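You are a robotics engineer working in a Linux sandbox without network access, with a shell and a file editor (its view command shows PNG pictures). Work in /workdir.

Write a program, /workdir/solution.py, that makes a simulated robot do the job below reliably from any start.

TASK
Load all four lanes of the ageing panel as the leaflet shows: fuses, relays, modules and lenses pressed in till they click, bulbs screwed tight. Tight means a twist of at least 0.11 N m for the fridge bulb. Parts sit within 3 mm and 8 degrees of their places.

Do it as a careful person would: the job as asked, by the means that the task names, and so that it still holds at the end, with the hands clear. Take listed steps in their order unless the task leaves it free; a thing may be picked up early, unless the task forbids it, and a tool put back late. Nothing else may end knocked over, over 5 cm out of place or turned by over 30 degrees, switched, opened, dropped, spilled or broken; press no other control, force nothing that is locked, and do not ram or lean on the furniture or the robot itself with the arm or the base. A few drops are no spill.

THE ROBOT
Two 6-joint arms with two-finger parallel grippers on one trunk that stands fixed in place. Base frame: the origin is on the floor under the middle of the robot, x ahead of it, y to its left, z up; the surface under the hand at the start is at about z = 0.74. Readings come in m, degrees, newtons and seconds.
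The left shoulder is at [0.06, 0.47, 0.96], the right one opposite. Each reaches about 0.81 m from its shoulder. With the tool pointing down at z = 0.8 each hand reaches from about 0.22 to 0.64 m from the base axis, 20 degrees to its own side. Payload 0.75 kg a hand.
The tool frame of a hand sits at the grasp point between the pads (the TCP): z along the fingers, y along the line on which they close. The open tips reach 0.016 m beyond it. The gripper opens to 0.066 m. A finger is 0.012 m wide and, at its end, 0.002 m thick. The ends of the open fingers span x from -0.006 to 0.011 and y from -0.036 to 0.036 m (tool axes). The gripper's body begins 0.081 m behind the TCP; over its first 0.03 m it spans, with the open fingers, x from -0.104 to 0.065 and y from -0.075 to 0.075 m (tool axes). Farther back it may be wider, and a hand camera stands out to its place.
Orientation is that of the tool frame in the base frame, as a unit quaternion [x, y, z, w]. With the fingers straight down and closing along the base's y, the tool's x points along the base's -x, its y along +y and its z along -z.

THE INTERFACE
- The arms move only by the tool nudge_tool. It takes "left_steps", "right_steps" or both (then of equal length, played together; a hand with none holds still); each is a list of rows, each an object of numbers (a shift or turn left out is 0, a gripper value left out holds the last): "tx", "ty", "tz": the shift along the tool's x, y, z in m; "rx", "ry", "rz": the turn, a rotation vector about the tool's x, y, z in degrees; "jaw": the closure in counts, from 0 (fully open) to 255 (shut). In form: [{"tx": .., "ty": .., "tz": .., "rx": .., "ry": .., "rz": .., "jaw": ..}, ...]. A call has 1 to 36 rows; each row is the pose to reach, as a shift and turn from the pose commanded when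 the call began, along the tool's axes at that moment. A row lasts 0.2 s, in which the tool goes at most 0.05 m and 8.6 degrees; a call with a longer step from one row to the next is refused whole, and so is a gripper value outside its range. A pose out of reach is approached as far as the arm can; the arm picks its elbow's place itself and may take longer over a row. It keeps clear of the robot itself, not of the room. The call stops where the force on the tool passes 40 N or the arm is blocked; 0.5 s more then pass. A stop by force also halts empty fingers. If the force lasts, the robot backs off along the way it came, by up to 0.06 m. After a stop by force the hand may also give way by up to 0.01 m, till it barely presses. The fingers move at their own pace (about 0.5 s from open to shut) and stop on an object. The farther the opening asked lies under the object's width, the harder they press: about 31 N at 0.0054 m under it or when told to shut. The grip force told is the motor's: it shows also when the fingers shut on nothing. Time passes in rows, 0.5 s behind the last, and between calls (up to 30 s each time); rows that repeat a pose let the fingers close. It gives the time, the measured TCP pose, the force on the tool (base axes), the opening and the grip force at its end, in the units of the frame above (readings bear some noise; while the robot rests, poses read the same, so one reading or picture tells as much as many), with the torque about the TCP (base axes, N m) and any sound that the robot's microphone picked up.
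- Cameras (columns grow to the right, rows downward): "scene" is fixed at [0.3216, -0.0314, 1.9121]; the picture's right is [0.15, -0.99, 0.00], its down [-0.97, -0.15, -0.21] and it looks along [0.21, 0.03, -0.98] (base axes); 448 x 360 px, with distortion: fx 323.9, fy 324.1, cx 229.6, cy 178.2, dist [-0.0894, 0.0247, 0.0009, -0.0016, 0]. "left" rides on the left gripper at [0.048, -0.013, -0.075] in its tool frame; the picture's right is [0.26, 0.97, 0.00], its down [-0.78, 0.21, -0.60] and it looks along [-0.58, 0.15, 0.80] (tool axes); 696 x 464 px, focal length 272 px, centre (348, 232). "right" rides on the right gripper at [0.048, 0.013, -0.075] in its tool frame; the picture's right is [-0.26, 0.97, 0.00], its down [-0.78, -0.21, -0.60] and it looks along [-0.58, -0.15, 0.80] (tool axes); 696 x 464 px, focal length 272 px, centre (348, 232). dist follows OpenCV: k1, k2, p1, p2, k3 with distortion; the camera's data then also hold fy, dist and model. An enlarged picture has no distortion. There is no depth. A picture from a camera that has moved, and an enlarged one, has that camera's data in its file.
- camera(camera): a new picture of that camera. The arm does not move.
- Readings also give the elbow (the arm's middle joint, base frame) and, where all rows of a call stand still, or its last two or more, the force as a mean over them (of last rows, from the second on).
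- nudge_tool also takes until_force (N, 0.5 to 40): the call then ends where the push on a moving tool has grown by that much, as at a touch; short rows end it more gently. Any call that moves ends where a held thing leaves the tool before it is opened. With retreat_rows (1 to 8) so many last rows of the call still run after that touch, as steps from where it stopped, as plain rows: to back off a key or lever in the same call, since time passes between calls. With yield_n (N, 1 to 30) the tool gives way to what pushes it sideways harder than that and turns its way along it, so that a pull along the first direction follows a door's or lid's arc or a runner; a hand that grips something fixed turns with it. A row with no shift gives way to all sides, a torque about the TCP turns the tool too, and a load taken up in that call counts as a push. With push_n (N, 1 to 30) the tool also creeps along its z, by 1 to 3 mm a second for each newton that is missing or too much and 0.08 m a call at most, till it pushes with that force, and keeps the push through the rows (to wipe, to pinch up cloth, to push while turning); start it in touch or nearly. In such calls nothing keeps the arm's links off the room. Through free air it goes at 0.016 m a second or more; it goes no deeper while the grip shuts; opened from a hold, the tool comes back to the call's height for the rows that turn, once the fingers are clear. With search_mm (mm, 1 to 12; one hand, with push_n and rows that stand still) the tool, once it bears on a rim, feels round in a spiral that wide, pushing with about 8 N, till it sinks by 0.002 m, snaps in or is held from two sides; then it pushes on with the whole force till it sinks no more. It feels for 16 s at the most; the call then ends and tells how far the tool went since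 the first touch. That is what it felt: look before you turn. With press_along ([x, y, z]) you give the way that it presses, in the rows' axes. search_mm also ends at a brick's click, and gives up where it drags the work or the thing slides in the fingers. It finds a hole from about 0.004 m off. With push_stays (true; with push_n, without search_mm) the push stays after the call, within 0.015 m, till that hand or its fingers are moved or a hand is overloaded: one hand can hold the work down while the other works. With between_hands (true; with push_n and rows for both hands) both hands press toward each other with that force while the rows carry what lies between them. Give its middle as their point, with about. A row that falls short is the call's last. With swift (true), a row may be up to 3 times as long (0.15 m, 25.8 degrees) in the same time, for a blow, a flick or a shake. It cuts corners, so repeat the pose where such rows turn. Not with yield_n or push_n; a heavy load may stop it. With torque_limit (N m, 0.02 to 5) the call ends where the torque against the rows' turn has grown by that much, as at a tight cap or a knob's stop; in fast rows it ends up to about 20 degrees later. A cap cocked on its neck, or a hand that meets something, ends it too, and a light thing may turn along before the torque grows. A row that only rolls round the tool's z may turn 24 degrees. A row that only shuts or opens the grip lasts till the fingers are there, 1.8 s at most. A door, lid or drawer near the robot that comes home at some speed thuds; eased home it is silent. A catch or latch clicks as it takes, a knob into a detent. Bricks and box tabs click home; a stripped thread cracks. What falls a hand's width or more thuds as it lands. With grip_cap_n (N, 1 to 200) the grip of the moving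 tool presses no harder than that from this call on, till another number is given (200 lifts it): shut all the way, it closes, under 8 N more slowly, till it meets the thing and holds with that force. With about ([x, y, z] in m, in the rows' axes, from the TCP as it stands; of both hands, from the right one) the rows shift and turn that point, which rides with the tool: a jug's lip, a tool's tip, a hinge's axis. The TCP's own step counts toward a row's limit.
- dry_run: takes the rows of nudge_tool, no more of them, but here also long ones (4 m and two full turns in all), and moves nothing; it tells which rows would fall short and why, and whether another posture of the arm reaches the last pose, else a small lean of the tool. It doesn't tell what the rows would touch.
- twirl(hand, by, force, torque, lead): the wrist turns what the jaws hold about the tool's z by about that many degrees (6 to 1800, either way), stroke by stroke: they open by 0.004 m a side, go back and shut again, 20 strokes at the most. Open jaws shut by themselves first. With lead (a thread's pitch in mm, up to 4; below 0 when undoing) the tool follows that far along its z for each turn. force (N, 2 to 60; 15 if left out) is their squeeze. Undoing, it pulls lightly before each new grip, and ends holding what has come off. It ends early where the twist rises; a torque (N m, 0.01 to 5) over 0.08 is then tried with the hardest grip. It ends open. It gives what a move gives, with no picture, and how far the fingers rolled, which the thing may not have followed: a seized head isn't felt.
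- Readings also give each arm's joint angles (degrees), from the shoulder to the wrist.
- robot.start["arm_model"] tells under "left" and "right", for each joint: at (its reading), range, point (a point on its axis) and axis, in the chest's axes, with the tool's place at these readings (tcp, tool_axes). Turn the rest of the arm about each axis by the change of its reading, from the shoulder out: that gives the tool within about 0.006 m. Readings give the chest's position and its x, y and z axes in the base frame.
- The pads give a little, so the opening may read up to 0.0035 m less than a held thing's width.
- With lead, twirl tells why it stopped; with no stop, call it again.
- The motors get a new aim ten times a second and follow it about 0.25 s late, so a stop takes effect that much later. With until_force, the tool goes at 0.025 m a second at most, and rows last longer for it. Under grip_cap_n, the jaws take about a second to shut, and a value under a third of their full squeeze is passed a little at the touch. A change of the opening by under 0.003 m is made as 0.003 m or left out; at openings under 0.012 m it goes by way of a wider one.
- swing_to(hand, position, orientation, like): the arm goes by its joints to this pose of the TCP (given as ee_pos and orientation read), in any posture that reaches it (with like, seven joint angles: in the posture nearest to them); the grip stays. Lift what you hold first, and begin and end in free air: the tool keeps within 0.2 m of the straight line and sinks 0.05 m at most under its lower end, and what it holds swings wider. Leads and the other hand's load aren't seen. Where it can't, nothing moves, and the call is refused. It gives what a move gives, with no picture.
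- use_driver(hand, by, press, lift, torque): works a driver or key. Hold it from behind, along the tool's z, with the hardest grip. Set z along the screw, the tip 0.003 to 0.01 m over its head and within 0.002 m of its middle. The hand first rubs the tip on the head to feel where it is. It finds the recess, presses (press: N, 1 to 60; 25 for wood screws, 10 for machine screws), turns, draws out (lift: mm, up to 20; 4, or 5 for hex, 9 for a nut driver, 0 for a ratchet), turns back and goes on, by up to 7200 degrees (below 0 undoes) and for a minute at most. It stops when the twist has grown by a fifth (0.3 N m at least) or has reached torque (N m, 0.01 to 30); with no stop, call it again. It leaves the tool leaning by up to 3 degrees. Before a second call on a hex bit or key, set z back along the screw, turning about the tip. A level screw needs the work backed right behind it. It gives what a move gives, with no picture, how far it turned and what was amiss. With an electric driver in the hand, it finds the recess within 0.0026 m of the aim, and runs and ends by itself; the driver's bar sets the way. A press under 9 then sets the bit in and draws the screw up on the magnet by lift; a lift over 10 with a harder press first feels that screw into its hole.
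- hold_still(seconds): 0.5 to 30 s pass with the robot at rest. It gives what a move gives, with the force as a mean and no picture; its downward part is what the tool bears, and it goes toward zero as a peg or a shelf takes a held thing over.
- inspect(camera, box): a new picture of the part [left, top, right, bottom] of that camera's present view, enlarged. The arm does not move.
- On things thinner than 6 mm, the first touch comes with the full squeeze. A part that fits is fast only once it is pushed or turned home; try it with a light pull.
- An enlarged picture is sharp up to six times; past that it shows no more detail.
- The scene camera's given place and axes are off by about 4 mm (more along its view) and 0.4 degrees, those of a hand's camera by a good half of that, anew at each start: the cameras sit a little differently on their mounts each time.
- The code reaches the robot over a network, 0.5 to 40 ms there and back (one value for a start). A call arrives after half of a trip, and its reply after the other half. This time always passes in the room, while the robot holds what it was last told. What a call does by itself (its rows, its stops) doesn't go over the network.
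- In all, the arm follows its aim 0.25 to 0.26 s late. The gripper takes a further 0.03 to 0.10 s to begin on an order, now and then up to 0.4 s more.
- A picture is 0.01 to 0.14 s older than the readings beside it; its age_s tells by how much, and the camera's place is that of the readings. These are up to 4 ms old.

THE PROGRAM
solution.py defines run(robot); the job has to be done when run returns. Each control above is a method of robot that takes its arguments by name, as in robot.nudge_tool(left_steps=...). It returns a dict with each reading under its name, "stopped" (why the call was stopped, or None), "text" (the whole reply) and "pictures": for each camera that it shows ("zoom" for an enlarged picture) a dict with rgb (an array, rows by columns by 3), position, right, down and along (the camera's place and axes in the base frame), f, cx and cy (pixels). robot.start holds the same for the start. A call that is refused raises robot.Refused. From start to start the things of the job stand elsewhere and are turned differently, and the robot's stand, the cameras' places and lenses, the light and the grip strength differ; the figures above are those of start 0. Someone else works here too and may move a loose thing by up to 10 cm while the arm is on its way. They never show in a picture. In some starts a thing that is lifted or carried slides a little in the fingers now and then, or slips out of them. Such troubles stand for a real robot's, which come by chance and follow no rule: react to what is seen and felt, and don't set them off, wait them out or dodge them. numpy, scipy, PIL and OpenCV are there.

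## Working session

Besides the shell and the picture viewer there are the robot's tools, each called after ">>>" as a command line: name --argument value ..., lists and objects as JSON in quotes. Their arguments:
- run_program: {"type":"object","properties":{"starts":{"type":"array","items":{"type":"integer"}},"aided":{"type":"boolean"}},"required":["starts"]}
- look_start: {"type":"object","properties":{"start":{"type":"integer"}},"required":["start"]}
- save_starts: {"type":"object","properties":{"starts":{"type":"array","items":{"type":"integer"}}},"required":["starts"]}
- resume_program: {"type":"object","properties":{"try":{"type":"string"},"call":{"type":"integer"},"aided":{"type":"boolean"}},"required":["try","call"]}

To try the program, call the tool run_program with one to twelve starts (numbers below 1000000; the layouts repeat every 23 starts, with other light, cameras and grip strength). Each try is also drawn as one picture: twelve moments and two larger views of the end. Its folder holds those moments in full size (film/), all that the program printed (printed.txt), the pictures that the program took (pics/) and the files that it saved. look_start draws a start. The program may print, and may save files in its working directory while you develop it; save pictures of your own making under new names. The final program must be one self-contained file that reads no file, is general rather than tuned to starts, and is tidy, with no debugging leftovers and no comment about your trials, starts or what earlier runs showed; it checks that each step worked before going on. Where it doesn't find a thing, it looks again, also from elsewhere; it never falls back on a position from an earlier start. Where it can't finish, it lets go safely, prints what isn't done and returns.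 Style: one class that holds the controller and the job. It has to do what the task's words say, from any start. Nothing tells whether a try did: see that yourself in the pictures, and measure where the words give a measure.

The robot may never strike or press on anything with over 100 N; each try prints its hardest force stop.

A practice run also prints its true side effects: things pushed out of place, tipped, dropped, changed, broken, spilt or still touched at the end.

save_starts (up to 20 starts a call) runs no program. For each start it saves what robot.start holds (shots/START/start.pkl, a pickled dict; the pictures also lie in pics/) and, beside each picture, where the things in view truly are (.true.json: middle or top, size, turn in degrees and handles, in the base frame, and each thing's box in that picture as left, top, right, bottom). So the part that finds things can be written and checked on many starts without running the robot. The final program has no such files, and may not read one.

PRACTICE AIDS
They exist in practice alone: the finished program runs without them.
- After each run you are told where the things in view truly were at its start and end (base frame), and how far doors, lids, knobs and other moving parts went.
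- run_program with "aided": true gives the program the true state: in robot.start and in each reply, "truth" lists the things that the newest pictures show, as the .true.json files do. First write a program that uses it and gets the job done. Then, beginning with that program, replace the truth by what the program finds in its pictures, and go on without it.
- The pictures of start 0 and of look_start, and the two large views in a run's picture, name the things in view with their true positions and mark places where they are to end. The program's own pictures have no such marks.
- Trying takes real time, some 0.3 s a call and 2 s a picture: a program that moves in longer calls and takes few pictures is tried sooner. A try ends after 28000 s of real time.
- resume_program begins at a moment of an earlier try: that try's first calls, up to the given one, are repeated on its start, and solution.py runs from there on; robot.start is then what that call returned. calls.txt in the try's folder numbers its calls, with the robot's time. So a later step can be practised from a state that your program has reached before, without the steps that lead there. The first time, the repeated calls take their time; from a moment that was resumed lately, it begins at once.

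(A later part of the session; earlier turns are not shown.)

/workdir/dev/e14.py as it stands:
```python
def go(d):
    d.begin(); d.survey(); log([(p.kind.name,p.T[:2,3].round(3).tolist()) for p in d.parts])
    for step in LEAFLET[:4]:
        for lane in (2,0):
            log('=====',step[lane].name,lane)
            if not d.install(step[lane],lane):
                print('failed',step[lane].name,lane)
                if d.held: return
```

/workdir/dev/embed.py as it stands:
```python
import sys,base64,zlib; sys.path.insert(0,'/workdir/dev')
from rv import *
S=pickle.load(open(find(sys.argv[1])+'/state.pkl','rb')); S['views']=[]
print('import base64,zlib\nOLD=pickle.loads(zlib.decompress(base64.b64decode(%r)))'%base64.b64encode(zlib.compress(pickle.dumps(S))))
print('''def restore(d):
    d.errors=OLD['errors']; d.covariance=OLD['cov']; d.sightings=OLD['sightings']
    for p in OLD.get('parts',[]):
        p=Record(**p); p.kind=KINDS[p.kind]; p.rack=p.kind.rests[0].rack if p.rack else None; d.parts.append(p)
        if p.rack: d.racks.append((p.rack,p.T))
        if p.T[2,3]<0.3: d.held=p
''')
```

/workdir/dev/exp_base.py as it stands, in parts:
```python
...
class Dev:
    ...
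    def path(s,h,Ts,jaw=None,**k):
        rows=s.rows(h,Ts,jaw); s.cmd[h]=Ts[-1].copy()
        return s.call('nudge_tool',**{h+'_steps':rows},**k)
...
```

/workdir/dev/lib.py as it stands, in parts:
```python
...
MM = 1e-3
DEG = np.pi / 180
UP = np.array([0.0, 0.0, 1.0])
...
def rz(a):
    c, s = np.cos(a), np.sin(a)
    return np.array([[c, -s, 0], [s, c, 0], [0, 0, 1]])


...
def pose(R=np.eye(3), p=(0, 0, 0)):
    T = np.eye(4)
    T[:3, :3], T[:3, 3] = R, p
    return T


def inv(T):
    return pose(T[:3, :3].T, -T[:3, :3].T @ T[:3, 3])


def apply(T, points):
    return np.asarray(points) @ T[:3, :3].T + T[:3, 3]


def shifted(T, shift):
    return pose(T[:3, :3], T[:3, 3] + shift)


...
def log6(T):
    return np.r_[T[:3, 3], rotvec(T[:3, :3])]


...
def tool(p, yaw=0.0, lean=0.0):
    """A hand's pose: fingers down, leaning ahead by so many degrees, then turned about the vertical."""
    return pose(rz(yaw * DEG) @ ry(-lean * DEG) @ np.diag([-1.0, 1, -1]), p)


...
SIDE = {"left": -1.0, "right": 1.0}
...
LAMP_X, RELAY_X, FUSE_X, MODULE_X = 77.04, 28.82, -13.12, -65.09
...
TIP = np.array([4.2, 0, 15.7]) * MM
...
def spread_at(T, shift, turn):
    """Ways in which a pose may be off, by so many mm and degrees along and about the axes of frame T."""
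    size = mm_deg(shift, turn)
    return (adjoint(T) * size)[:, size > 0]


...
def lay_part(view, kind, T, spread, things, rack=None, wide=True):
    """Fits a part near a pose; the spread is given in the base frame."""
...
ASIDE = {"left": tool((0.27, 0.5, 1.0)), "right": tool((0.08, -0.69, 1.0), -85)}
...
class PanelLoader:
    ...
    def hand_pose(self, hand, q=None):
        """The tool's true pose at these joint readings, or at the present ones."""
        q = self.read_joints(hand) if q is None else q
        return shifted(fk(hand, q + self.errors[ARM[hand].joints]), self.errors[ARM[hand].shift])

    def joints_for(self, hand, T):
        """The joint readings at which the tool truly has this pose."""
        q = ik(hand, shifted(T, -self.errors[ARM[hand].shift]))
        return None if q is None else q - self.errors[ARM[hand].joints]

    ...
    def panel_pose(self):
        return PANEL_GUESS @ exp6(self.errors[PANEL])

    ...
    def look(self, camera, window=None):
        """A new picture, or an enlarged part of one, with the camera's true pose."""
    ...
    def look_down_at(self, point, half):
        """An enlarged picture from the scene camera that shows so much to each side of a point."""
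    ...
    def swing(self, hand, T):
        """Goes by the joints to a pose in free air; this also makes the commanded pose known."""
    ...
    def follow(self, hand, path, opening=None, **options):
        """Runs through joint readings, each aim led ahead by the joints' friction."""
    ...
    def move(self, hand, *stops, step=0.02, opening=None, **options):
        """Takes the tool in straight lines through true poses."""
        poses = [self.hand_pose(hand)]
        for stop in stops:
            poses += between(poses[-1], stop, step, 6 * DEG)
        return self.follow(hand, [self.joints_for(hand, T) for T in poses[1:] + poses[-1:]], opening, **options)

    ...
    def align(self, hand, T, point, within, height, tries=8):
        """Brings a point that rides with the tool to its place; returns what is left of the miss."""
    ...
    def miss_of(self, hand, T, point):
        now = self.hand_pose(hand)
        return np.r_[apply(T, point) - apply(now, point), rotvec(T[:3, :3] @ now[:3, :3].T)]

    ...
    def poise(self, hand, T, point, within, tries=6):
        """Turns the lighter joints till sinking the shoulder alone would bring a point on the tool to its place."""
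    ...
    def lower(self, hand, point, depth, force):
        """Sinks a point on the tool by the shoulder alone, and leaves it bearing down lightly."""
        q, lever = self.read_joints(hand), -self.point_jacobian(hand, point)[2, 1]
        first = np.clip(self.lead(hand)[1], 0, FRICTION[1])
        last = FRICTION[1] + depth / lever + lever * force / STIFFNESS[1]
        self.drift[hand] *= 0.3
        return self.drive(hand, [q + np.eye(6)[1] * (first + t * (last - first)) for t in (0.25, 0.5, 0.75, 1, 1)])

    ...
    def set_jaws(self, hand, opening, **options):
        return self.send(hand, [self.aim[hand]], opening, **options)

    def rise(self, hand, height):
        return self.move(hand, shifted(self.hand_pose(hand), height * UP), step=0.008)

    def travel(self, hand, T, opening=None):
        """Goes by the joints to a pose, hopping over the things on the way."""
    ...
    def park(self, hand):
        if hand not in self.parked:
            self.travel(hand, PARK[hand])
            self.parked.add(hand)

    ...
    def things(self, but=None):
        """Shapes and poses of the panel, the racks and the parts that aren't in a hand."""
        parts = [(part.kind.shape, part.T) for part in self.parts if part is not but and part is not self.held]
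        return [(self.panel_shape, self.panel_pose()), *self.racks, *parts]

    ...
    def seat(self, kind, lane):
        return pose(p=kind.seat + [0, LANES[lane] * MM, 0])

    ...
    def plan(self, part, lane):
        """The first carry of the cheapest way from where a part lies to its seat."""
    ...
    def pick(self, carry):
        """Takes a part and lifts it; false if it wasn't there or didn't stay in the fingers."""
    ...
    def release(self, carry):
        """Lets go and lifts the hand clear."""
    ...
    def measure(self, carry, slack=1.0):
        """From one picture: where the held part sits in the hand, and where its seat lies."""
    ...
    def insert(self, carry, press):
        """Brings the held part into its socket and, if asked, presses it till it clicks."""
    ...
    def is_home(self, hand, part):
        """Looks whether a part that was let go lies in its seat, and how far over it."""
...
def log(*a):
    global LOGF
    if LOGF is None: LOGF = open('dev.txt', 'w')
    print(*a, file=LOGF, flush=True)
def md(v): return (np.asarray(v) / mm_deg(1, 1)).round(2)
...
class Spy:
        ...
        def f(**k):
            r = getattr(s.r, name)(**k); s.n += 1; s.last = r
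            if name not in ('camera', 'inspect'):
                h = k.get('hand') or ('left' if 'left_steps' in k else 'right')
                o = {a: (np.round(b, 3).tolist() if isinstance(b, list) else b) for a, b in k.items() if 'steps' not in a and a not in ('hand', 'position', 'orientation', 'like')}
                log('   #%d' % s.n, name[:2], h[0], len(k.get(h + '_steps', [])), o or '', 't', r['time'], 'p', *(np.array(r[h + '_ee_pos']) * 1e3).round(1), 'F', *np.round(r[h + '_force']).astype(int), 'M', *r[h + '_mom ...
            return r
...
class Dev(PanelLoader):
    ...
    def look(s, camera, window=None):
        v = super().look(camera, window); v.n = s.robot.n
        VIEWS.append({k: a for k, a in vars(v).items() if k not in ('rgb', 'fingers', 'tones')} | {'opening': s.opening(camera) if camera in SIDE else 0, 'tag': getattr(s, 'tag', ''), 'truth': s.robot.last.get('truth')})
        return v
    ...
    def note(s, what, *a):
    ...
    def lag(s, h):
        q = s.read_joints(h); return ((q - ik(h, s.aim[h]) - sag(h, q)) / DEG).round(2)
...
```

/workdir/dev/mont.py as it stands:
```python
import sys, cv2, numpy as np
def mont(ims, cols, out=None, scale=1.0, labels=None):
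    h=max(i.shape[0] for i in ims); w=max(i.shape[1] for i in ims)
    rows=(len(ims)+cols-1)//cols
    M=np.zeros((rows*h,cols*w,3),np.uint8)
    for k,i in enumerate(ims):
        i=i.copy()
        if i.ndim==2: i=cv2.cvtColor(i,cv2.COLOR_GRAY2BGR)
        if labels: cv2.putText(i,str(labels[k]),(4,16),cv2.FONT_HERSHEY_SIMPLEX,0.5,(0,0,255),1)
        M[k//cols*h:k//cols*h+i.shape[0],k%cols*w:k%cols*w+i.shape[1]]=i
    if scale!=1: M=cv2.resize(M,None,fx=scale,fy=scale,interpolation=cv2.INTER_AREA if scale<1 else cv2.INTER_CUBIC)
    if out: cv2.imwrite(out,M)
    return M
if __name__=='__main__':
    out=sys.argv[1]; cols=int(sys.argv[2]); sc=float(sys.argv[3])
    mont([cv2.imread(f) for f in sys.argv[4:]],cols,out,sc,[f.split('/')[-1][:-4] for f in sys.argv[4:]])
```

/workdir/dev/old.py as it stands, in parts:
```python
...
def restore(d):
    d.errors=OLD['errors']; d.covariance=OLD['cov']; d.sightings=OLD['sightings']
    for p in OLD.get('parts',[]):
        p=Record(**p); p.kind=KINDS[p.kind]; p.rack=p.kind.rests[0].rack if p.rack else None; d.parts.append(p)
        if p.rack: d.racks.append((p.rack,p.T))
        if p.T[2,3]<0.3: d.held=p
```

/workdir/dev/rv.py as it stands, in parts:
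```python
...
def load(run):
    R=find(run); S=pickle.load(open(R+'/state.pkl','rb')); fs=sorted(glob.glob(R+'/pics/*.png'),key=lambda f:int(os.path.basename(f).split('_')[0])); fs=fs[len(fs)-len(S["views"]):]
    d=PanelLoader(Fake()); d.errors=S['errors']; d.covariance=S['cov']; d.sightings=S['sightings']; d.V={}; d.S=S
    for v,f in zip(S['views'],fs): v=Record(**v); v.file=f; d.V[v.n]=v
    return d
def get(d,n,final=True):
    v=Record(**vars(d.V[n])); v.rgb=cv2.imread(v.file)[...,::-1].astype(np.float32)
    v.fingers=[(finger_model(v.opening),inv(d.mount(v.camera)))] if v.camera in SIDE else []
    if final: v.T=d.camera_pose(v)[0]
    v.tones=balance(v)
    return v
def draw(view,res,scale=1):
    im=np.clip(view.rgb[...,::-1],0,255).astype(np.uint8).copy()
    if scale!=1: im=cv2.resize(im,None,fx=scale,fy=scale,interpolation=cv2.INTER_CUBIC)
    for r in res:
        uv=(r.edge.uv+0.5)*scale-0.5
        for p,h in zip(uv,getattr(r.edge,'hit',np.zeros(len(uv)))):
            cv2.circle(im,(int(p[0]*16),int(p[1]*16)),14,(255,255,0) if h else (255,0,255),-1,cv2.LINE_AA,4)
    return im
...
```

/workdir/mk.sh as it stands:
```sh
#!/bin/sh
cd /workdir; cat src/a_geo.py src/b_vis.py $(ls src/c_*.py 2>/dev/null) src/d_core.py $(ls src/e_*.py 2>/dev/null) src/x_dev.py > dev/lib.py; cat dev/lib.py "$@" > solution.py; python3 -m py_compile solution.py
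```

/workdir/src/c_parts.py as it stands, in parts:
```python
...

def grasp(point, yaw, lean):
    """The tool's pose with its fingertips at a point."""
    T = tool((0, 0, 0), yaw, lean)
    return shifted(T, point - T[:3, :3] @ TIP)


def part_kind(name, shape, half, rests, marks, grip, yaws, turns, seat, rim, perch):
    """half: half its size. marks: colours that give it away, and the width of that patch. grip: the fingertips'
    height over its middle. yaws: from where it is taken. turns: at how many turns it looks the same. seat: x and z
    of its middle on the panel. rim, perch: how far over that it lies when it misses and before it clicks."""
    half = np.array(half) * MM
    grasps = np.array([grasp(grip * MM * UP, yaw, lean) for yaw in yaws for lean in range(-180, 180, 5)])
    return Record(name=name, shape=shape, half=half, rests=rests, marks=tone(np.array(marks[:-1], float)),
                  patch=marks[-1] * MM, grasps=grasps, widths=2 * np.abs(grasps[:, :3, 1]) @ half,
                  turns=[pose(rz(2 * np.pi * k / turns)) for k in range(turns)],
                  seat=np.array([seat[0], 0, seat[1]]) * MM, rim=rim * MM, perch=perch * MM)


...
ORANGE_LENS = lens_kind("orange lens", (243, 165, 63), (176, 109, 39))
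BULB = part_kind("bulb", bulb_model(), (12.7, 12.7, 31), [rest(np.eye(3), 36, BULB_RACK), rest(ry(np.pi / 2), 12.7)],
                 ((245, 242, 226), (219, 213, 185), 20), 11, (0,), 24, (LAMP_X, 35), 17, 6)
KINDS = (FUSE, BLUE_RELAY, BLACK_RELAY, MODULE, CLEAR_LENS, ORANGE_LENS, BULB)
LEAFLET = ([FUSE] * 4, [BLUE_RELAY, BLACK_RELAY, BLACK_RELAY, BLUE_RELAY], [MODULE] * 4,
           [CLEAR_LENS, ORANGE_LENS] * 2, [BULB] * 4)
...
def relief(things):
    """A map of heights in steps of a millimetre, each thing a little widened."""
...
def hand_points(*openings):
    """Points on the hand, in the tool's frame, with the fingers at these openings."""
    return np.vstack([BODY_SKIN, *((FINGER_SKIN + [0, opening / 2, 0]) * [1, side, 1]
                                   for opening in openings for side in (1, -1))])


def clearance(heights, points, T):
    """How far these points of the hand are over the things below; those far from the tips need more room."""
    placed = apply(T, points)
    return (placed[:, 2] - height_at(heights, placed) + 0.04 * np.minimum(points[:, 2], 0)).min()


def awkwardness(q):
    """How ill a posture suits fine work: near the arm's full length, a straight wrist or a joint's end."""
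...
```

```bash
cd /workdir; python3 - <<'E'
s=open('src/c_parts.py').read()
s=s.replace('''def grasp(point, yaw, lean):
    """The tool's pose with its fingertips at a point."""
    T = tool((0, 0, 0), yaw, lean)
    return shifted(T, point - T[:3, :3] @ TIP)''','''def grasp(point, yaw, lean, past=0.0):
    """The tool's pose with its fingertips at a point, or so far past it."""
    T = tool((0, 0, 0), yaw, lean)
    return shifted(T, point - T[:3, :3] @ (TIP - past * UP))''')
s=s.replace("yaws, turns, seat, rim, perch):","yaws, turns, seat, rim, perch, past=0.0):").replace("grasp(grip * MM * UP, yaw, lean) for yaw","grasp(grip * MM * UP, yaw, lean, past) for yaw")
s=s.replace("11, (0,), 24, (LAMP_X, 35), 17, 6)","BULB_WAIST / MM, (0,), 24, (LAMP_X, 35), 17, 6, BULB_PAST)")
s=s.replace("BULB = part_kind(","BULB_WAIST, BULB_PAST = 0.011, 0.007\nBULB = part_kind(")
open('src/c_parts.py','w').write(s)
E
./mk.sh dev/e14.py; cat > dev/t12.py <<'E'
import sys; sys.path.insert(0,'/workdir/dev')
from rv import *
d=load(29); P=d.panel_pose()
base=[(d.panel_shape,P)]+[(LEAFLET[s][l].shape,P@d.seat(LEAFLET[s][l],l)) for s in range(4) for l in range(4)]
pts=hand_points(0.024,0.036)
for lane in range(4):
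    H=relief(base+[(BULB.shape,P@d.seat(BULB,l)) for l in range(4) if l>lane])
    p=apply(P,d.seat(BULB,lane)[:3,3])+BULB_WAIST*UP
    for hand in SIDE:
        for lean in range(20,75,5):
            row=''
            for yaw in range(-130,131,5):
                T=grasp(p,yaw,lean,BULB_PAST); q=d.joints_for(hand,T); a=awkwardness(q)
                row+=' ' if a==np.inf else 'x' if clearance(H,pts,T)<0.003 else str(min(9,int(a)))
            if sum(c.isdigit() for c in row)>5: print(lane,hand[0],lean,'|'+row+'|')
E
python3 dev/t12.py
```

```text
0 l 45 |              322212234                              |
0 l 50 |             21111111123                             |
0 l 55 |            210013 21011                             |
0 l 60 |            10012   20012                            |
0 l 65 |            100026 520001                            |
0 l 70 |            100136 631xx                             |
1 r 30 |                            54332222334              |
1 r 35 |                          532111100111224            |
1 r 40 |                         42110000000000123           |
1 r 45 |                         210000000xxxxxxxxx          |
1 r 50 |                        310000012  xxxxxxxx          |
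1 r 55 |                        21000002   xxxxxxxx          |
1 r 60 |                        200000025 xxxxxxxxx          |
1 r 65 |                        100000135 xxxxxxxxx          |
2 r 20 |                        64332222222222345            |
2 r 25 |                      542211000000000111234          |
2 r 30 |                     53210000000000000001124         |
2 r 35 |                     321000000000000000000124        |
2 r 40 |                    4210000000000000000000013        |
2 r 45 |                    31000000001222xxxxxxxx012        |
2 r 50 |                    31000000002    xxxxxxxx02        |
2 r 55 |                    210000000025  xxxxxxxxx01        |
2 r 60 |                     00000000136 7xxxxxxxxx01        |
2 r 65 |                     10000011246 7xxxxxxxxx01        |
3 r 20 |                 432110000000000000000000112346      |
3 r 25 |                5321100000000000000000000001235      |
3 r 30 |                5311000000000000000000000000124      |
3 r 35 |                4210000000000000000000000000124      |
3 r 40 |                4210000000000011110000000000013      |
3 r 45 |                42000000000012   21000000000013      |
3 r 50 |                 2000000000012   31000000000013      |
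3 r 55 |                 20000000000136 73100000000001       |
3 r 60 |                 20000000001246 74210000000001       |
3 r 65 |                  000000011235   5321100000001       |
3 r 70 |                  xxxxxxxxxxxx   643211000000        |
```

```bash
cd /workdir; cat > dev/e19.py <<'E'
def go(d):
    restore(d); d.swing('right',shifted(d.hand_pose('right'),0.04*UP)); d.swing('left',ASIDE['left']); d.parked.add('left')
    log('=====')
    part=min([p for p in d.parts if p.kind is BULB],key=lambda p:p.T[1,3])
    carry=d.plan(part,3); d.note('plan',carry); hand=carry.hand; kind=BULB
    log('pick',d.pick(carry))
    seat = d.panel_pose() @ pose(carry.to[:3, :3], d.seat(kind, carry.socket)[:3, 3])
    d.travel(hand, shifted(seat @ inv(part.T), (kind.rim + 0.014) * UP))
    seat=d.measure(carry,2)
    d.move(hand, shifted(seat @ inv(part.T), (kind.rim + 0.004) * UP), step=0.005)
    seat=d.measure(carry)
    foot, T = apply(part.T, -kind.half[2] * UP), shifted(seat @ inv(part.T), (kind.rim-0.003) * UP)
    h=d.poise(hand,T,foot,1*MM); d.lower(hand,foot,h,0)
    off=lambda: log6(inv(seat)@d.hand_pose(hand)@part.T)
    log('off',md(off()))
    for z in (10,6,3,0,-3):
        d.move(hand,shifted(seat@inv(part.T),z*MM*UP),step=0.002); log('off',z,md(off()),d.lag(hand))
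    seat=d.measure(carry); log('off',md(off()))
    d.release(carry); part.socket=carry.socket
    log(md(d.is_home(hand,part)))
    d.look(hand,[200,0,500,200])
E
./mk.sh dev/old.py dev/e19.py
```

```text
(no output)
```

>>> resume_program --try "029_start0" --call 291 --aided true

```text
start 0: the program ran to its end; ended at 472 s after 28 calls; force stops 0; side effects: none; picture: runs/031_start0/film.png
truly, at the start (base frame, m): banded fuse middle [0.544, 0.303, 0.753], turned 12.0 degrees; banded fuse middle [0.556, 0.247, 0.753], turned 12.0 degrees; banded fuse middle [0.567, 0.192, 0.753], turned 12.0 degrees; banded fuse middle [0.579, 0.133, 0.753], turned 12.0 degrees; blue relay middle [0.349, 0.263, 0.758], turned -117.0 degrees; black relay middle [0.361, 0.069, 0.758], turned -86.0 degrees; black relay middle [0.352, 0.02, 0.758], turned -123.0 degrees; blue relay middle [0.471, 0.199, 0.758], turned -109.0 degrees; chip module middle [0.446, -0.334, 0.746], turned -121.0 degrees; chip module middle [0.511, -0.371, 0.746], turned -100.0 degrees; chip module middle [0.393, -0.405, 0.746], turned -88.0 degrees; chip module middle [0.421, -0.515, 0.746], turned -80.0 degrees; clear lens middle [0.584, -0.338, 0.751], turned -86.0 degrees; orange lens middle [0.683, -0.37, 0.751], turned -106.0 degrees; clear lens middle [0.587, -0.444, 0.751], turned -91.0 degrees; orange lens middle [0.662, -0.528, 0.751], turned -76.0 degrees
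truly, at the end (base frame, m): banded fuse middle [0.544, 0.304, 0.753], turned 12.0 degrees; banded fuse middle [0.556, 0.247, 0.753], turned 12.0 degrees; banded fuse middle [0.521, 0.005, 0.775], turned -90.0 degrees; banded fuse middle [0.521, -0.135, 0.775], turned -90.0 degrees; black relay middle [0.361, 0.069, 0.758], turned -86.0 degrees; black relay middle [0.562, -0.135, 0.782], turned -91.0 degrees; chip module middle [0.446, -0.334, 0.746], turned -121.0 degrees; chip module middle [0.511, -0.371, 0.746], turned -100.0 degrees; chip module middle [0.393, -0.405, 0.746], turned -88.0 degrees; chip module middle [0.421, -0.515, 0.746], turned -80.0 degrees; clear lens middle [0.469, -0.135, 0.776], turned -90.0 degrees; orange lens middle [0.683, -0.37, 0.751], turned -106.0 degrees; clear lens middle [0.469, 0.005, 0.776], turned -90.0 degrees; orange lens middle [0.662, -0.528, 0.751], turned -76.0 degrees; fridge bulb middle [0.667, 0.33, 0.776], turned -95.0 degrees; fridge bulb middle [0.662, 0.273, 0.776], turned -95.0 degrees
```

```bash
cd /workdir; R=$(ls -d runs/* | tail -1); sed 's/  */ /g' $R/dev.txt | cut -c1-190 | grep -v " al \|sight"; python3 - <<'E'
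import sys; sys.path.insert(0,'dev')
from rv import *
d=load('last'); ns=list(d.V); print(ns)
ims=[draw(get(d,n),getattr(d.V[n],'fits',[])[-1:],1.3) for n in ns]
mont([im[0:480,180:700] for im in ims[-6:]],3,'v/a.png',1,ns[-6:])
E
```

```text
 #1 sw r 0 t 428.2 p 464.9 1.3 847.5 F 2 2 -3 M 0.15 -0.04 -0.07 w 64.4 0.1 
 #2 sw l 0 t 429.3 p 266.9 503.3 993.2 F 0 0 -4 M -0.01 -0.11 0.02 w 38.9 0.2 
=====
PLAN bulb left cost 18.4 from [0.651 0.152 0.776] yaw -0 lean 50 q [36, 56, 65, -65, 31, 84] to 0 [0.609 0.003 0.805] yaw -30 lean 50 q [43, 60, 52, -30, 22, 34]
 #3 nu r 33 t 436.6 p 302.6 -419.3 930.5 F 6 1 -1 M 0.08 -0.09 0.03 w 64.4 0.0 
 #4 nu l 36 t 444.4 p 647.8 149.2 839.3 F -6 5 3 M 0.06 0.03 0.16 w 36.0 0.2 
 find bulb 0.96 0.54 [-0.35 0.86 0.99 -0. -0. 0. ] at [651. 153.3 777. ] 
 #6 nu l 9 t 446.9 p 649.2 152.0 801.8 F -6 5 3 M 0.07 0.06 0.19 w 36.0 0.0 
 #7 nu l 2 t 447.8 p 648.3 153.2 798.4 F -5 4 3 M -0.09 -0.05 -0.14 w 36.0 0.0 
 #8 nu l 2 t 448.8 p 648.4 152.6 797.6 F -2 1 1 M 0.16 -0.01 0.12 w 36.0 0.0 
 #9 nu l 1 {'grip_cap_n': 15} t 450.1 p 649.1 152.6 798.3 F -3 3 2 M -0.14 0.03 -0.12 w 23.8 13.9 
 held bulb 0.47 0.03 [ 0.21 0.32 0.3 1.88 -0.64 0.09] at [651.3 153.5 777.3] 
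 #11 nu l 5 t 451.8 p 647.5 154.1 820.4 F 8 -6 -6 M -0.16 -0.01 -0.08 w 23.8 13.2 
pick True
 #12 nu l 13 t 454.9 p 605.6 4.0 849.6 F -3 4 2 M 0.03 0.09 0.04 w 23.8 13.7 
 held bulb 0.40 0.09 [ 1.02 -0.52 -0.7 -1.2 -0.43 0.05] at [608.6 1.5 830.2] 
 #14 nu l 4 t 456.7 p 607.3 6.0 841.2 F -9 10 2 M -0.17 -0.07 -0.02 w 23.8 13.9 
 held bulb 0.46 0.07 [ 0.14 -0.13 -0.06 -0.84 -1.64 0.16] at [610.4 3.8 821.6] 
 #16 nu l 2 t 458.1 p 606.7 4.1 844.4 F -3 4 1 M 0.13 0.07 0.06 w 23.8 13.9 
 #17 nu l 5 t 459.6 p 605.3 5.7 834.8 F -8 9 3 M -0.11 -0.12 -0.07 w 23.8 13.8 
off [-1.57 0.42 15.83 0.03 -1.02 0.29]
 #18 nu l 5 t 461.1 p 607.2 4.1 832.4 F -10 9 2 M -0.12 -0.15 -0.05 w 23.8 13.7 
off 10 [ 0.46 -0.27 13.41 -0.07 0.07 0.05] [ 0.09 -0.97 -0.11 0.23 0.47 -0.19]
 #19 nu l 5 t 462.7 p 607.2 4.5 826.8 F 0 0 4 M 0.13 0.14 0.04 w 23.8 13.8 
off 6 [ 0.36 0.17 7.81 0.01 -0.18 0.08] [ 0.11 -1.02 -0.38 0.03 0.21 0.01]
 #20 nu l 4 t 464.0 p 607.3 4.5 826.7 F -6 6 6 M 0.09 0.08 0.02 w 23.8 13.7 
off 3 [ 0.52 0.27 7.71 0.06 -0.38 0.11] [ 0.15 -1.37 0.08 -0.54 0.16 0.51]
 #21 nu l 5 t 465.5 p 608.0 3.7 826.3 F -11 10 7 M 0.22 0.15 0.12 w 23.5 13.3 
off 0 [ 1.65 -0.02 7.35 0.12 -0.68 -0.16] [ 0.12 -1.48 0.56 -0.48 0.06 0.15]
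 #22 nu l 7 t 467.5 p 608.5 3.6 826.2 F -12 11 8 M 0.26 0.14 0.07 w 23.5 13.4 
off -3 [ 2.17 0.14 7.24 0.06 -0.8 0.05] [ 0.14 -1.67 0.44 -0.66 0.28 0.1 ]
 held bulb 0.59 0.07 [-1.66 0.93 0.53 0.14 -0.62 0.27] at [609.5 2.5 807.1] 
off [ 0.26 -0.06 8.02 0.55 -1.28 0.31]
 #24 nu l 2 t 468.9 p 608.3 3.6 826.3 F 0 0 0 M -0.06 -0.22 -0.05 w 23.5 13.3 
 #25 nu l 1 t 469.9 p 608.8 3.2 826.9 F 7 -6 -2 M 0.07 0.12 0.04 w 36.5 0.0 
 #26 nu l 6 t 471.6 p 607.9 2.7 862.8 F 2 -2 -5 M -0.11 -0.15 -0.08 w 36.5 0.0 
 home bulb 0.81 0.57 [-0.08 -0.1 7.91 0.1 0.41 -0.15] at [609.1 2.3 807.1] 
[-0.04 -0.09 7.91 -0.12 0.4 -0.16]
[5, 10, 13, 15, 23, 27, 28]
```

View /workdir/v/a.png

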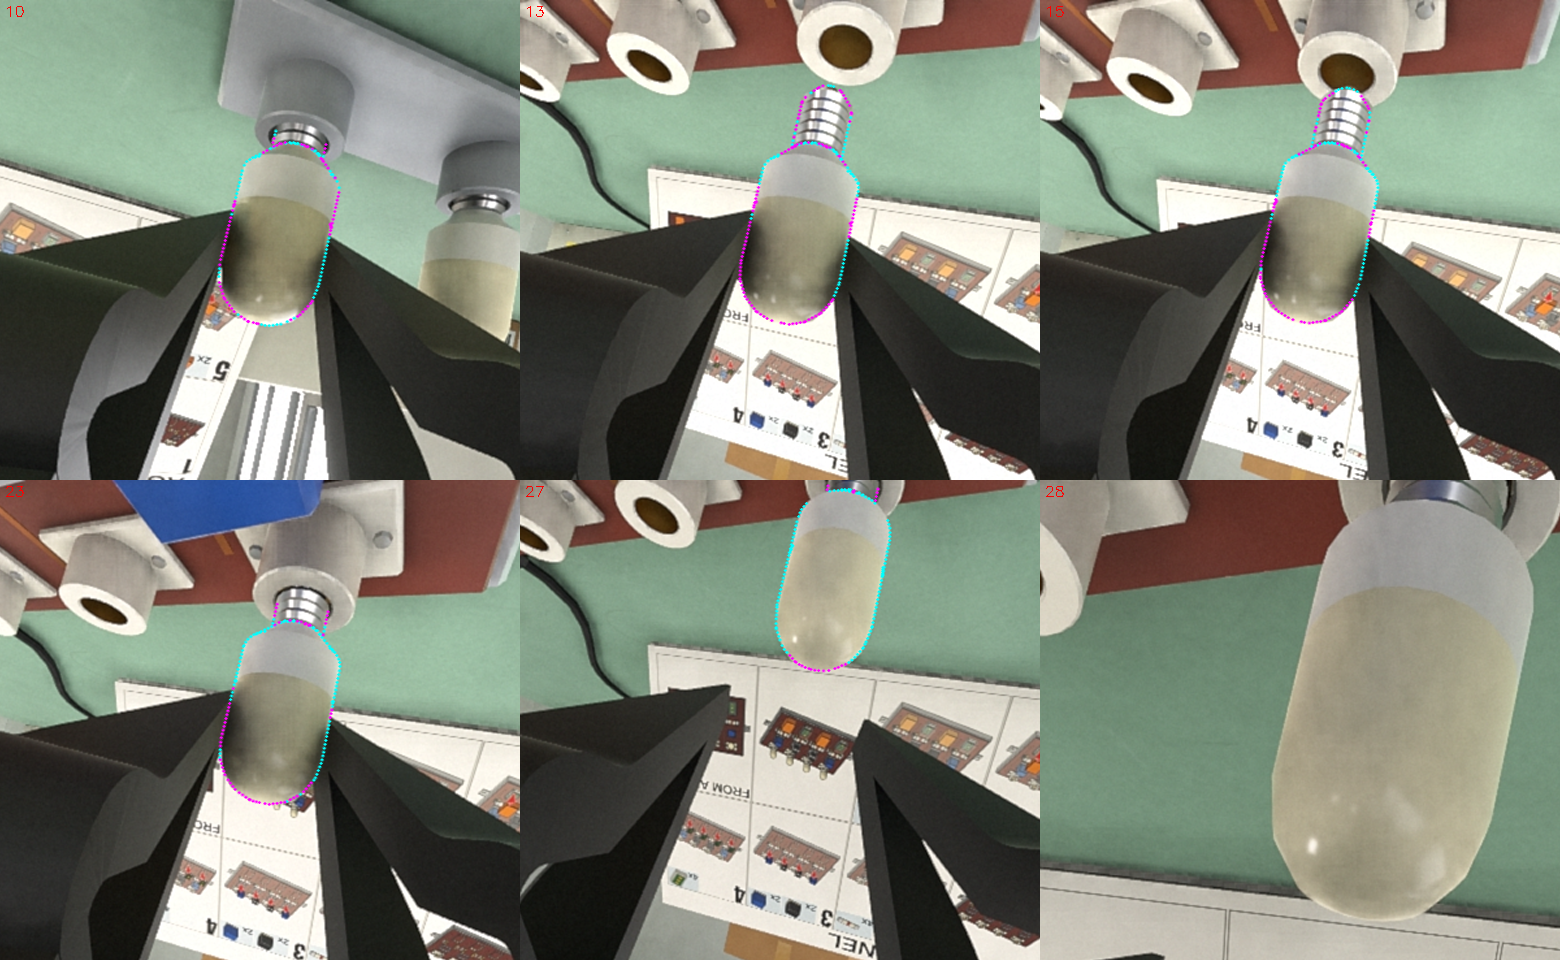

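```bash
cd /workdir; python3 dev/embed.py 31 > dev/old.py; cat > dev/e20.py <<'E'
def twist(d,h): return round(float(np.dot(d.reading[h+'_moment'],d.hand_pose(h)[:3,2])),2)
def bulbs(d): return [(t['centre'],t['yaw'],t['tilt'],{k:v for k,v in t.items() if k not in ('name','centre','size','yaw','tilt','box','foot_top_z')}) for t in d.robot.last.get('truth',[]) if 'bulb' in t['name'] and t['centre'][1]<0.05]
def go(d):
    restore(d); hand='left'; part=[p for p in d.parts if p.kind is BULB and p.socket==0][0]
    d.swing(hand,shifted(d.hand_pose(hand),0.008*UP)); log('=====')
    lean=50; hi,lo=-15,-63; axis=apply(d.panel_pose(),d.seat(BULB,0)[:3,3]); z=part.T[2,3]
    G=lambda yaw,z: grasp(np.r_[axis[:2],z+BULB_WAIST],yaw,lean,BULB_PAST)
    d.move(hand,G(hi,z+0.03),G(hi,z),step=0.008)
    for k in range(26):
        m=d.align(hand,G(hi,z),TIP,1.5*MM,2.5*MM,tries=3)
        v=d.look(hand); T=pose(p=np.r_[axis[:2],z]); f=lay_part(v,BULB,T,spread_at(T,(0.6,0.6,2),(1,1,0)),d.things(but=part)); z=f.T[2,3]
        log('S',k,'z %.2f'%((z-axis[2])*1e3),'share %.2f'%f.share,md(log6(inv(T)@f.T)),bulbs(d))
        d.set_jaws(hand,0,grip_cap_n=12); t0=twist(d,hand)
        now=d.hand_pose(hand); A=pose(p=axis)
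        way=[shifted(A@pose(rz(-a*DEG))@inv(A)@now,-(0.002+0.003*a/360)*UP) for a in np.linspace(0,hi-lo,10)]
        d.follow(hand,[d.joints_for(hand,T) for T in way+way[-1:]])
        log('T',t0,twist(d,hand),'miss',md(d.miss_of(hand,way[-1],TIP)),d.lag(hand),d.reading['left_grip_force'],d.reading['left_grip_width'])
        d.set_jaws(hand,0.036)
        d.move(hand,*[G(y,z) for y in np.linspace(lo,hi,5)[1:]])
    d.rise(hand,0.04); d.look(hand); log(bulbs(d)); d.park(hand); d.look_down_at(axis,0.08); log(bulbs(d))
E
./mk.sh dev/old.py dev/e20.py
```

```text
(no output)
```

>>> resume_program --try "031_start0" --call 28 --aided true

```text
start 0: the program crashed; ended at 338 s after 177 calls; force stops 2, the hardest at 50 N; side effects: none; picture: runs/032_start0/film.png
truly, at the start (base frame, m): banded fuse middle [0.544, 0.303, 0.753], turned 12.0 degrees; banded fuse middle [0.556, 0.247, 0.753], turned 12.0 degrees; banded fuse middle [0.567, 0.192, 0.753], turned 12.0 degrees; banded fuse middle [0.579, 0.133, 0.753], turned 12.0 degrees; blue relay middle [0.349, 0.263, 0.758], turned -117.0 degrees; black relay middle [0.361, 0.069, 0.758], turned -86.0 degrees; black relay middle [0.352, 0.02, 0.758], turned -123.0 degrees; blue relay middle [0.471, 0.199, 0.758], turned -109.0 degrees; chip module middle [0.446, -0.334, 0.746], turned -121.0 degrees; chip module middle [0.511, -0.371, 0.746], turned -100.0 degrees; chip module middle [0.393, -0.405, 0.746], turned -88.0 degrees; chip module middle [0.421, -0.515, 0.746], turned -80.0 degrees; clear lens middle [0.584, -0.338, 0.751], turned -86.0 degrees; orange lens middle [0.683, -0.37, 0.751], turned -106.0 degrees; clear lens middle [0.587, -0.444, 0.751], turned -91.0 degrees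; orange lens middle [0.662, -0.528, 0.751], turned -76.0 degrees
truly, at the end (base frame, m): banded fuse middle [0.544, 0.303, 0.753], turned 12.0 degrees; banded fuse middle [0.556, 0.247, 0.753], turned 12.0 degrees; banded fuse middle [0.567, 0.192, 0.753], turned 12.0 degrees; banded fuse middle [0.579, 0.133, 0.753], turned 12.0 degrees; blue relay middle [0.349, 0.263, 0.758], turned -117.0 degrees; black relay middle [0.361, 0.069, 0.758], turned -86.0 degrees; black relay middle [0.352, 0.02, 0.758], turned -123.0 degrees; blue relay middle [0.471, 0.199, 0.758], turned -109.0 degrees; chip module middle [0.446, -0.334, 0.746], turned -121.0 degrees; chip module middle [0.511, -0.371, 0.746], turned -100.0 degrees; chip module middle [0.393, -0.405, 0.746], turned -88.0 degrees; chip module middle [0.421, -0.515, 0.746], turned -80.0 degrees; clear lens middle [0.584, -0.338, 0.751], turned -86.0 degrees; orange lens middle [0.683, -0.37, 0.751], turned -106.0 degrees; clear lens middle [0.587, -0.444, 0.751], turned -91.0 degrees; orange lens middle [0.662, -0.528, 0.751], turned -76.0 degrees
Traceback (most recent call last):
  File "solution.py", line 1334, in run
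    try: go(d)
         ~~^^^
  File "solution.py", line 1364, in go
    d.rise(hand,0.04); d.look(hand); log(bulbs(d)); d.park(hand); d.look_down_at(axis,0.08); log(bulbs(d))
                                                                  ~~~~~~~~~~~~~~^^^^^^^^^^^
  File "solution.py", line 798, in look_down_at
    picture = self.robot.start["pictures"]["scene"]
              ~~~~~~~~~~~~~~~~~~~~~~~~~~~~^^^^^^^^^
KeyError: 'scene'
```

```bash
cd /workdir; R=$(ls -d runs/* | tail -1); sed 's/  */ /g' $R/dev.txt | grep -E "^S|^T|heard|stopped|^\[" | cut -c1-170; head -3 $R/calls.txt | cut -c1-200; wc -l $R/calls.txt
```

```text
S 0 z 2.20 share 0.17 [ 0.32 -0.42 -5.61 0.78 0.3 0. ] []
T 0.03 0.04 miss [-0.78 0.27 -3.22 0.18 0.2 0.15] [ 0.05 -1. 0.22 -0.27 -0.09 0.21] 16.5 0.0
S 1 z 5.40 share 0.19 [ 1.02 0.92 3.21 -2.73 -0.02 -0. ] []
T 0.03 0.07 miss [-0.58 -0.46 -3.08 0.09 0.13 -0.05] [ 0.1 -1.26 0.62 -0.43 -0.27 0.44] 0.0 0.0009
S 2 z 8.21 share 0.20 [-2.55 1.25 2.81 -2.66 0.45 0. ] []
T -0.06 0.02 miss [-0.54 -0.53 -1.89 0.21 0.27 -0.12] [ 0.09 -1.32 1. 0.29 -0.68 -0.52] 0.1 0.0
S 3 z 6.75 share 0.14 [ 0.24 -1.35 -1.46 2.02 0.11 -0. ] []
T -0.03 0.09 miss [-0.76 -1.94 -2.93 0.14 0.45 0.01] [-0.04 -1.58 1.46 0.55 -0.72 -0.98] 0.1 0.0003
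S 4 z 6.16 share 0.18 [-0.19 1.5 -0.59 -3.23 0.58 -0. ] []
T -0.06 0.07 miss [-0.95 -1.07 -2.99 0.19 0.1 0.06] [-0.01 -1.19 0.59 -0.09 -0.19 0.13] 24.1 0.0
S 5 z 6.64 share 0.14 [ 0.28 1.2 0.48 -2.06 0.45 0. ] []
T 0.05 0.04 miss [-0.24 0.18 -1.39 -0.01 0.27 0.46] [ 0.07 -1.11 0.38 -0.09 -0.13 -0.24] 24.3 0.0
S 6 z 6.54 share 0.17 [ 0.65 1.55 -0.11 -1.76 0.19 0. ] []
T 0.02 0.07 miss [-0.18 -0.72 -2.49 0. 0.35 0.12] [ 0.08 -1.39 1.02 0.01 -0.48 -0.34] 0.0 0.0
S 7 z 6.46 share 0.12 [-0.1 0.63 -0.07 -0.93 0.17 -0. ] []
T -0.03 0.01 miss [-1.58 -0.33 -3.39 0.23 0.29 0.34] [-0.08 -1. 0.2 -0.02 -0.01 -0.2 ] 0.1 0.0006
S 8 z 6.78 share 0.17 [ 0.08 1.59 0.32 -2.61 0.44 -0. ] []
T -0.05 0.03 miss [-1.57 -1.41 -3.12 0.25 0.18 -0.09] [-0.04 -1.29 0.72 0.09 -0.2 0.01] 0.0 0.0
S 9 z 7.06 share 0.17 [-1.2 0.39 0.28 -0.78 0.84 -0. ] []
T -0.04 0.04 miss [ 0.12 -2.6 -1.74 -0.05 0.27 0.04] [-0.02 -1.64 1.55 0.53 -0.45 -0.84] 0.1 0.0003
S 10 z 6.85 share 0.16 [-0.17 1.35 -0.21 -2.84 -0.06 -0. ] []
T -0.05 0.07 miss [-0.65 -0.56 -2.44 -0.09 0.41 -0.11] [ 0.15 -1.31 0.81 -0.27 -0.57 0.14] 24.0 0.0
S 11 z 3.10 share 0.18 [-0.86 0.34 -3.76 0.15 0.67 0. ] []
T -0.05 0.07 miss [-0.29 -1.27 -2.99 0.12 0.22 -0.14] [ 0.1 -1.55 1.26 0. -0.53 -0.07] 0.0 0.0003
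S 12 z 6.27 share 0.19 [-0.43 1.25 3.18 -1.82 -0.18 -0. ] []
T -0.03 0.05 miss [-1.25 -1.31 -3.34 0.17 0.2 0.06] [-0.03 -1.26 0.62 -0. -0.07 -0.04] 0.0 0.0009
S 13 z 6.22 share 0.14 [ 0.42 1.41 -0.05 -2.82 0.62 -0. ] []
T 0.05 0.04 miss [-0.97 -3.07 -0.81 -0.17 0.45 -0.17] [-0. -1.56 1.43 0.29 -0.71 -0.79] 0.0 0.0009
S 14 z 3.05 share 0.18 [ 0.34 -0.32 -3.17 0.21 -0.2 0. ] []
T -0.04 0.05 miss [-0.63 -1.02 -1.65 -0.04 0.34 0.16] [ 0.04 -1.29 0.71 0.14 -0.21 -0.45] 0.0 0.0
S 15 z -4.69 share 0.13 [-0.77 1.92 -7.74 -1.96 -0.33 -0. ] []
T -0.05 0.04 miss [-0.22 -1.7 -2.06 0.05 0.27 -0.06] [ 0.03 -1.63 1.43 0.31 -0.67 -0.59] 23.9 0.0
S 16 z -13.04 share 0.12 [-0.71 0.65 -8.35 -1.8 -0.04 -0. ] []
T 0.05 0.05 miss [-1.3 -1.03 -2.33 0.09 0.27 -0.03] [-0.02 -1.39 1.01 0.02 -0.51 -0.16] 0.0 0.0009
S 17 z -19.42 share 0.16 [ 0.1 2.44 -6.38 -0.16 -0.23 0. ] []
T 0.03 0.04 miss [-1.17 -2.5 -2.88 -0. 0.17 -0.1 ] [-0.1 -1.46 1.03 0.15 -0.18 -0.37] 0.1 0.0009
S 18 z -22.66 share 0.23 [-0.6 2.31 -3.24 -0.57 -0.56 0. ] []
T -0.04 0.04 miss [ 0.34 0.11 -2.63 0.21 0.22 0.04] [ 0.14 -1.49 1.27 0.25 -0.67 -0.34] 9.8 0.0258
S 19 z -25.91 share 0.18 [-0.24 0.06 -3.25 -0.1 -0.21 0. ] []
T -0.03 -0.03 miss [ 0.16 0.37 -2.39 0.04 0.14 -0.02] [ 0.17 -1.29 0.76 -0.12 -0.38 0.08] 11.9 0.0258
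S 20 z -25.91 share 0.00 [-0. 0. -0. 0. 0. 0.] []
T -0.05 -0.14 miss [ 0.86 0.33 -3.01 0.27 -0.19 0.1 ] [ 0.1 -1.46 0.82 0.24 0.01 -0.07] 12.1 0.0255
S 21 z -28.01 share 0.29 [-0.22 -0.92 -2.1 0.28 -0.09 0. ] []
 #139 nu l 11 t 279.4 p 608.4 1.2 792.8 F 9 -7 0 M -0.04 0.02 0.01 w 27.0 13.6 stops so far: 1, the hardest at 50 N / stopped in row 8 (left hand): the force on the tool 
T 0.01 -0.04 miss [ -4.49 1.45 -2.93 0.94 0.82 -20.89] [ 0. -1.55 -0.5 0. 0. 0. ] 13.6 0.027
S 22 z -25.46 share 0.19 [-0.07 -0.52 2.55 0.5 0.02 -0. ] []
 #147 nu l 11 t 291.1 p 610.8 3.0 804.4 F -3 1 0 M 0.03 -0.14 0.07 w 0.0 0.0 stops so far: 1, the hardest at 50 N / stopped in row 10 (left hand): the held thing left the
T 0.05 0.06 miss [ -4.64 0.39 -12.94 0.46 1.09 -3.7 ] [ 0. -1.56 -0.5 0. 0. 0. ] 0.0 0.0
S 23 z -26.03 share 0.24 [-0.11 -0.19 -0.56 0.12 0.1 -0. ] []
T -0.03 -0.11 miss [ 0.36 0.5 -3.77 -0.03 -0.03 -0.34] [ 0.3 -1.98 0.27 -0.94 -0.09 1.3 ] 9.7 0.0258
S 24 z -26.96 share 0.25 [-0.1 -0.28 -0.93 -0.02 0.13 0. ] []
T -0.03 -0.1 miss [-0.22 1.62 -3.91 0.43 0.09 0.08] [ 0.14 -1.67 -0.08 -0.02 0.12 0.14] 12.1 0.0258
S 25 z -27.94 share 0.32 [-0.22 -1.49 -0.98 1.22 0.04 0. ] []
 #171 nu l 11 t 323.4 p 608.4 1.4 792.1 F 4 -4 0 M 0.02 0.1 -0.13 w 27.0 13.3 stops so far: 2, the hardest at 50 N / stopped in row 8 (left hand): the force on the tool p
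T 0.01 0.04 miss [ -4.63 1.64 -3.21 0.94 0.76 -20.14] [ 0. -1.55 -0.5 0. 0. 0. ] 13.3 0.027
[]
1 1.9 s swing_to
2 5.5 s swing_to
3 5.5 s inspect
205 runs/032_start0/calls.txt
```

```bash
cd /workdir && ls && ls dev src runs | head -120 && wc -l src/* && cat mk.sh
```

```text
__pycache__
dev
mk.sh
pics
runs
shots
solution.py
src
start0
v
dev:
ba.py
ba2.py
ba3.py
ba4.py
bear.py
cal1.py
col1.py
det1.py
det2.py
det3.py
e1.py
e10.py
e11.py
e12.py
e13.py
e14.py
e15.py
e16.py
e17.py
e18.py
e19.py
e2.py
e20.py
e3.py
e4.py
e5.py
e6.py
e7.py
e8.py
e9.py
embed.py
exp_base.py
fp.pkl
k1.py
k2.py
kin.py
lib.py
mont.py
old.py
ov.py
parts1.py
parts2.py
pl1.py
pm.py
pp.pkl
rv.py
sh1.py
sh2.py
srv1.py
srv2.py
srv3.py
srv4.py
srv5.py
sum.sh
t1.py
t10.py
t11.py
t12.py
t2.py
t3.py
t4.py
t5.py
t6.py
t7.py
t8.py
t9.py
views.pkl
views2.pkl
views3.pkl
vis.py

runs:
002_start1
004_start0
005_start1
005_start10
005_start11
005_start12
005_start2
005_start3
005_start4
005_start5
005_start6
005_start7
005_start8
005_start9
006_start0
007_start0
008_start0
008_start10
008_start5
009_start0
009_start5
010_start0
011_start0
012_start0
013_start0
014_start0
015_start0
016_start0
016_start5
017_start0
018_start0
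019_start0
020_start0
021_start101
021_start102
021_start103
021_start104
021_start105
021_start106
021_start32
021_start37
022_start0
023_start0
024_start0
025_start0
026_start0
027_start0
  142 src/a_geo.py
  250 src/b_vis.py
  265 src/c_parts.py
  319 src/d_core.py
  296 src/e_job.py
   63 src/x_dev.py
 1335 total
#!/bin/sh
cd /workdir; cat src/a_geo.py src/b_vis.py $(ls src/c_*.py 2>/dev/null) src/d_core.py $(ls src/e_*.py 2>/dev/null) src/x_dev.py > dev/lib.py; cat dev/lib.py "$@" > solution.py; python3 -m py_compile solution.py
```

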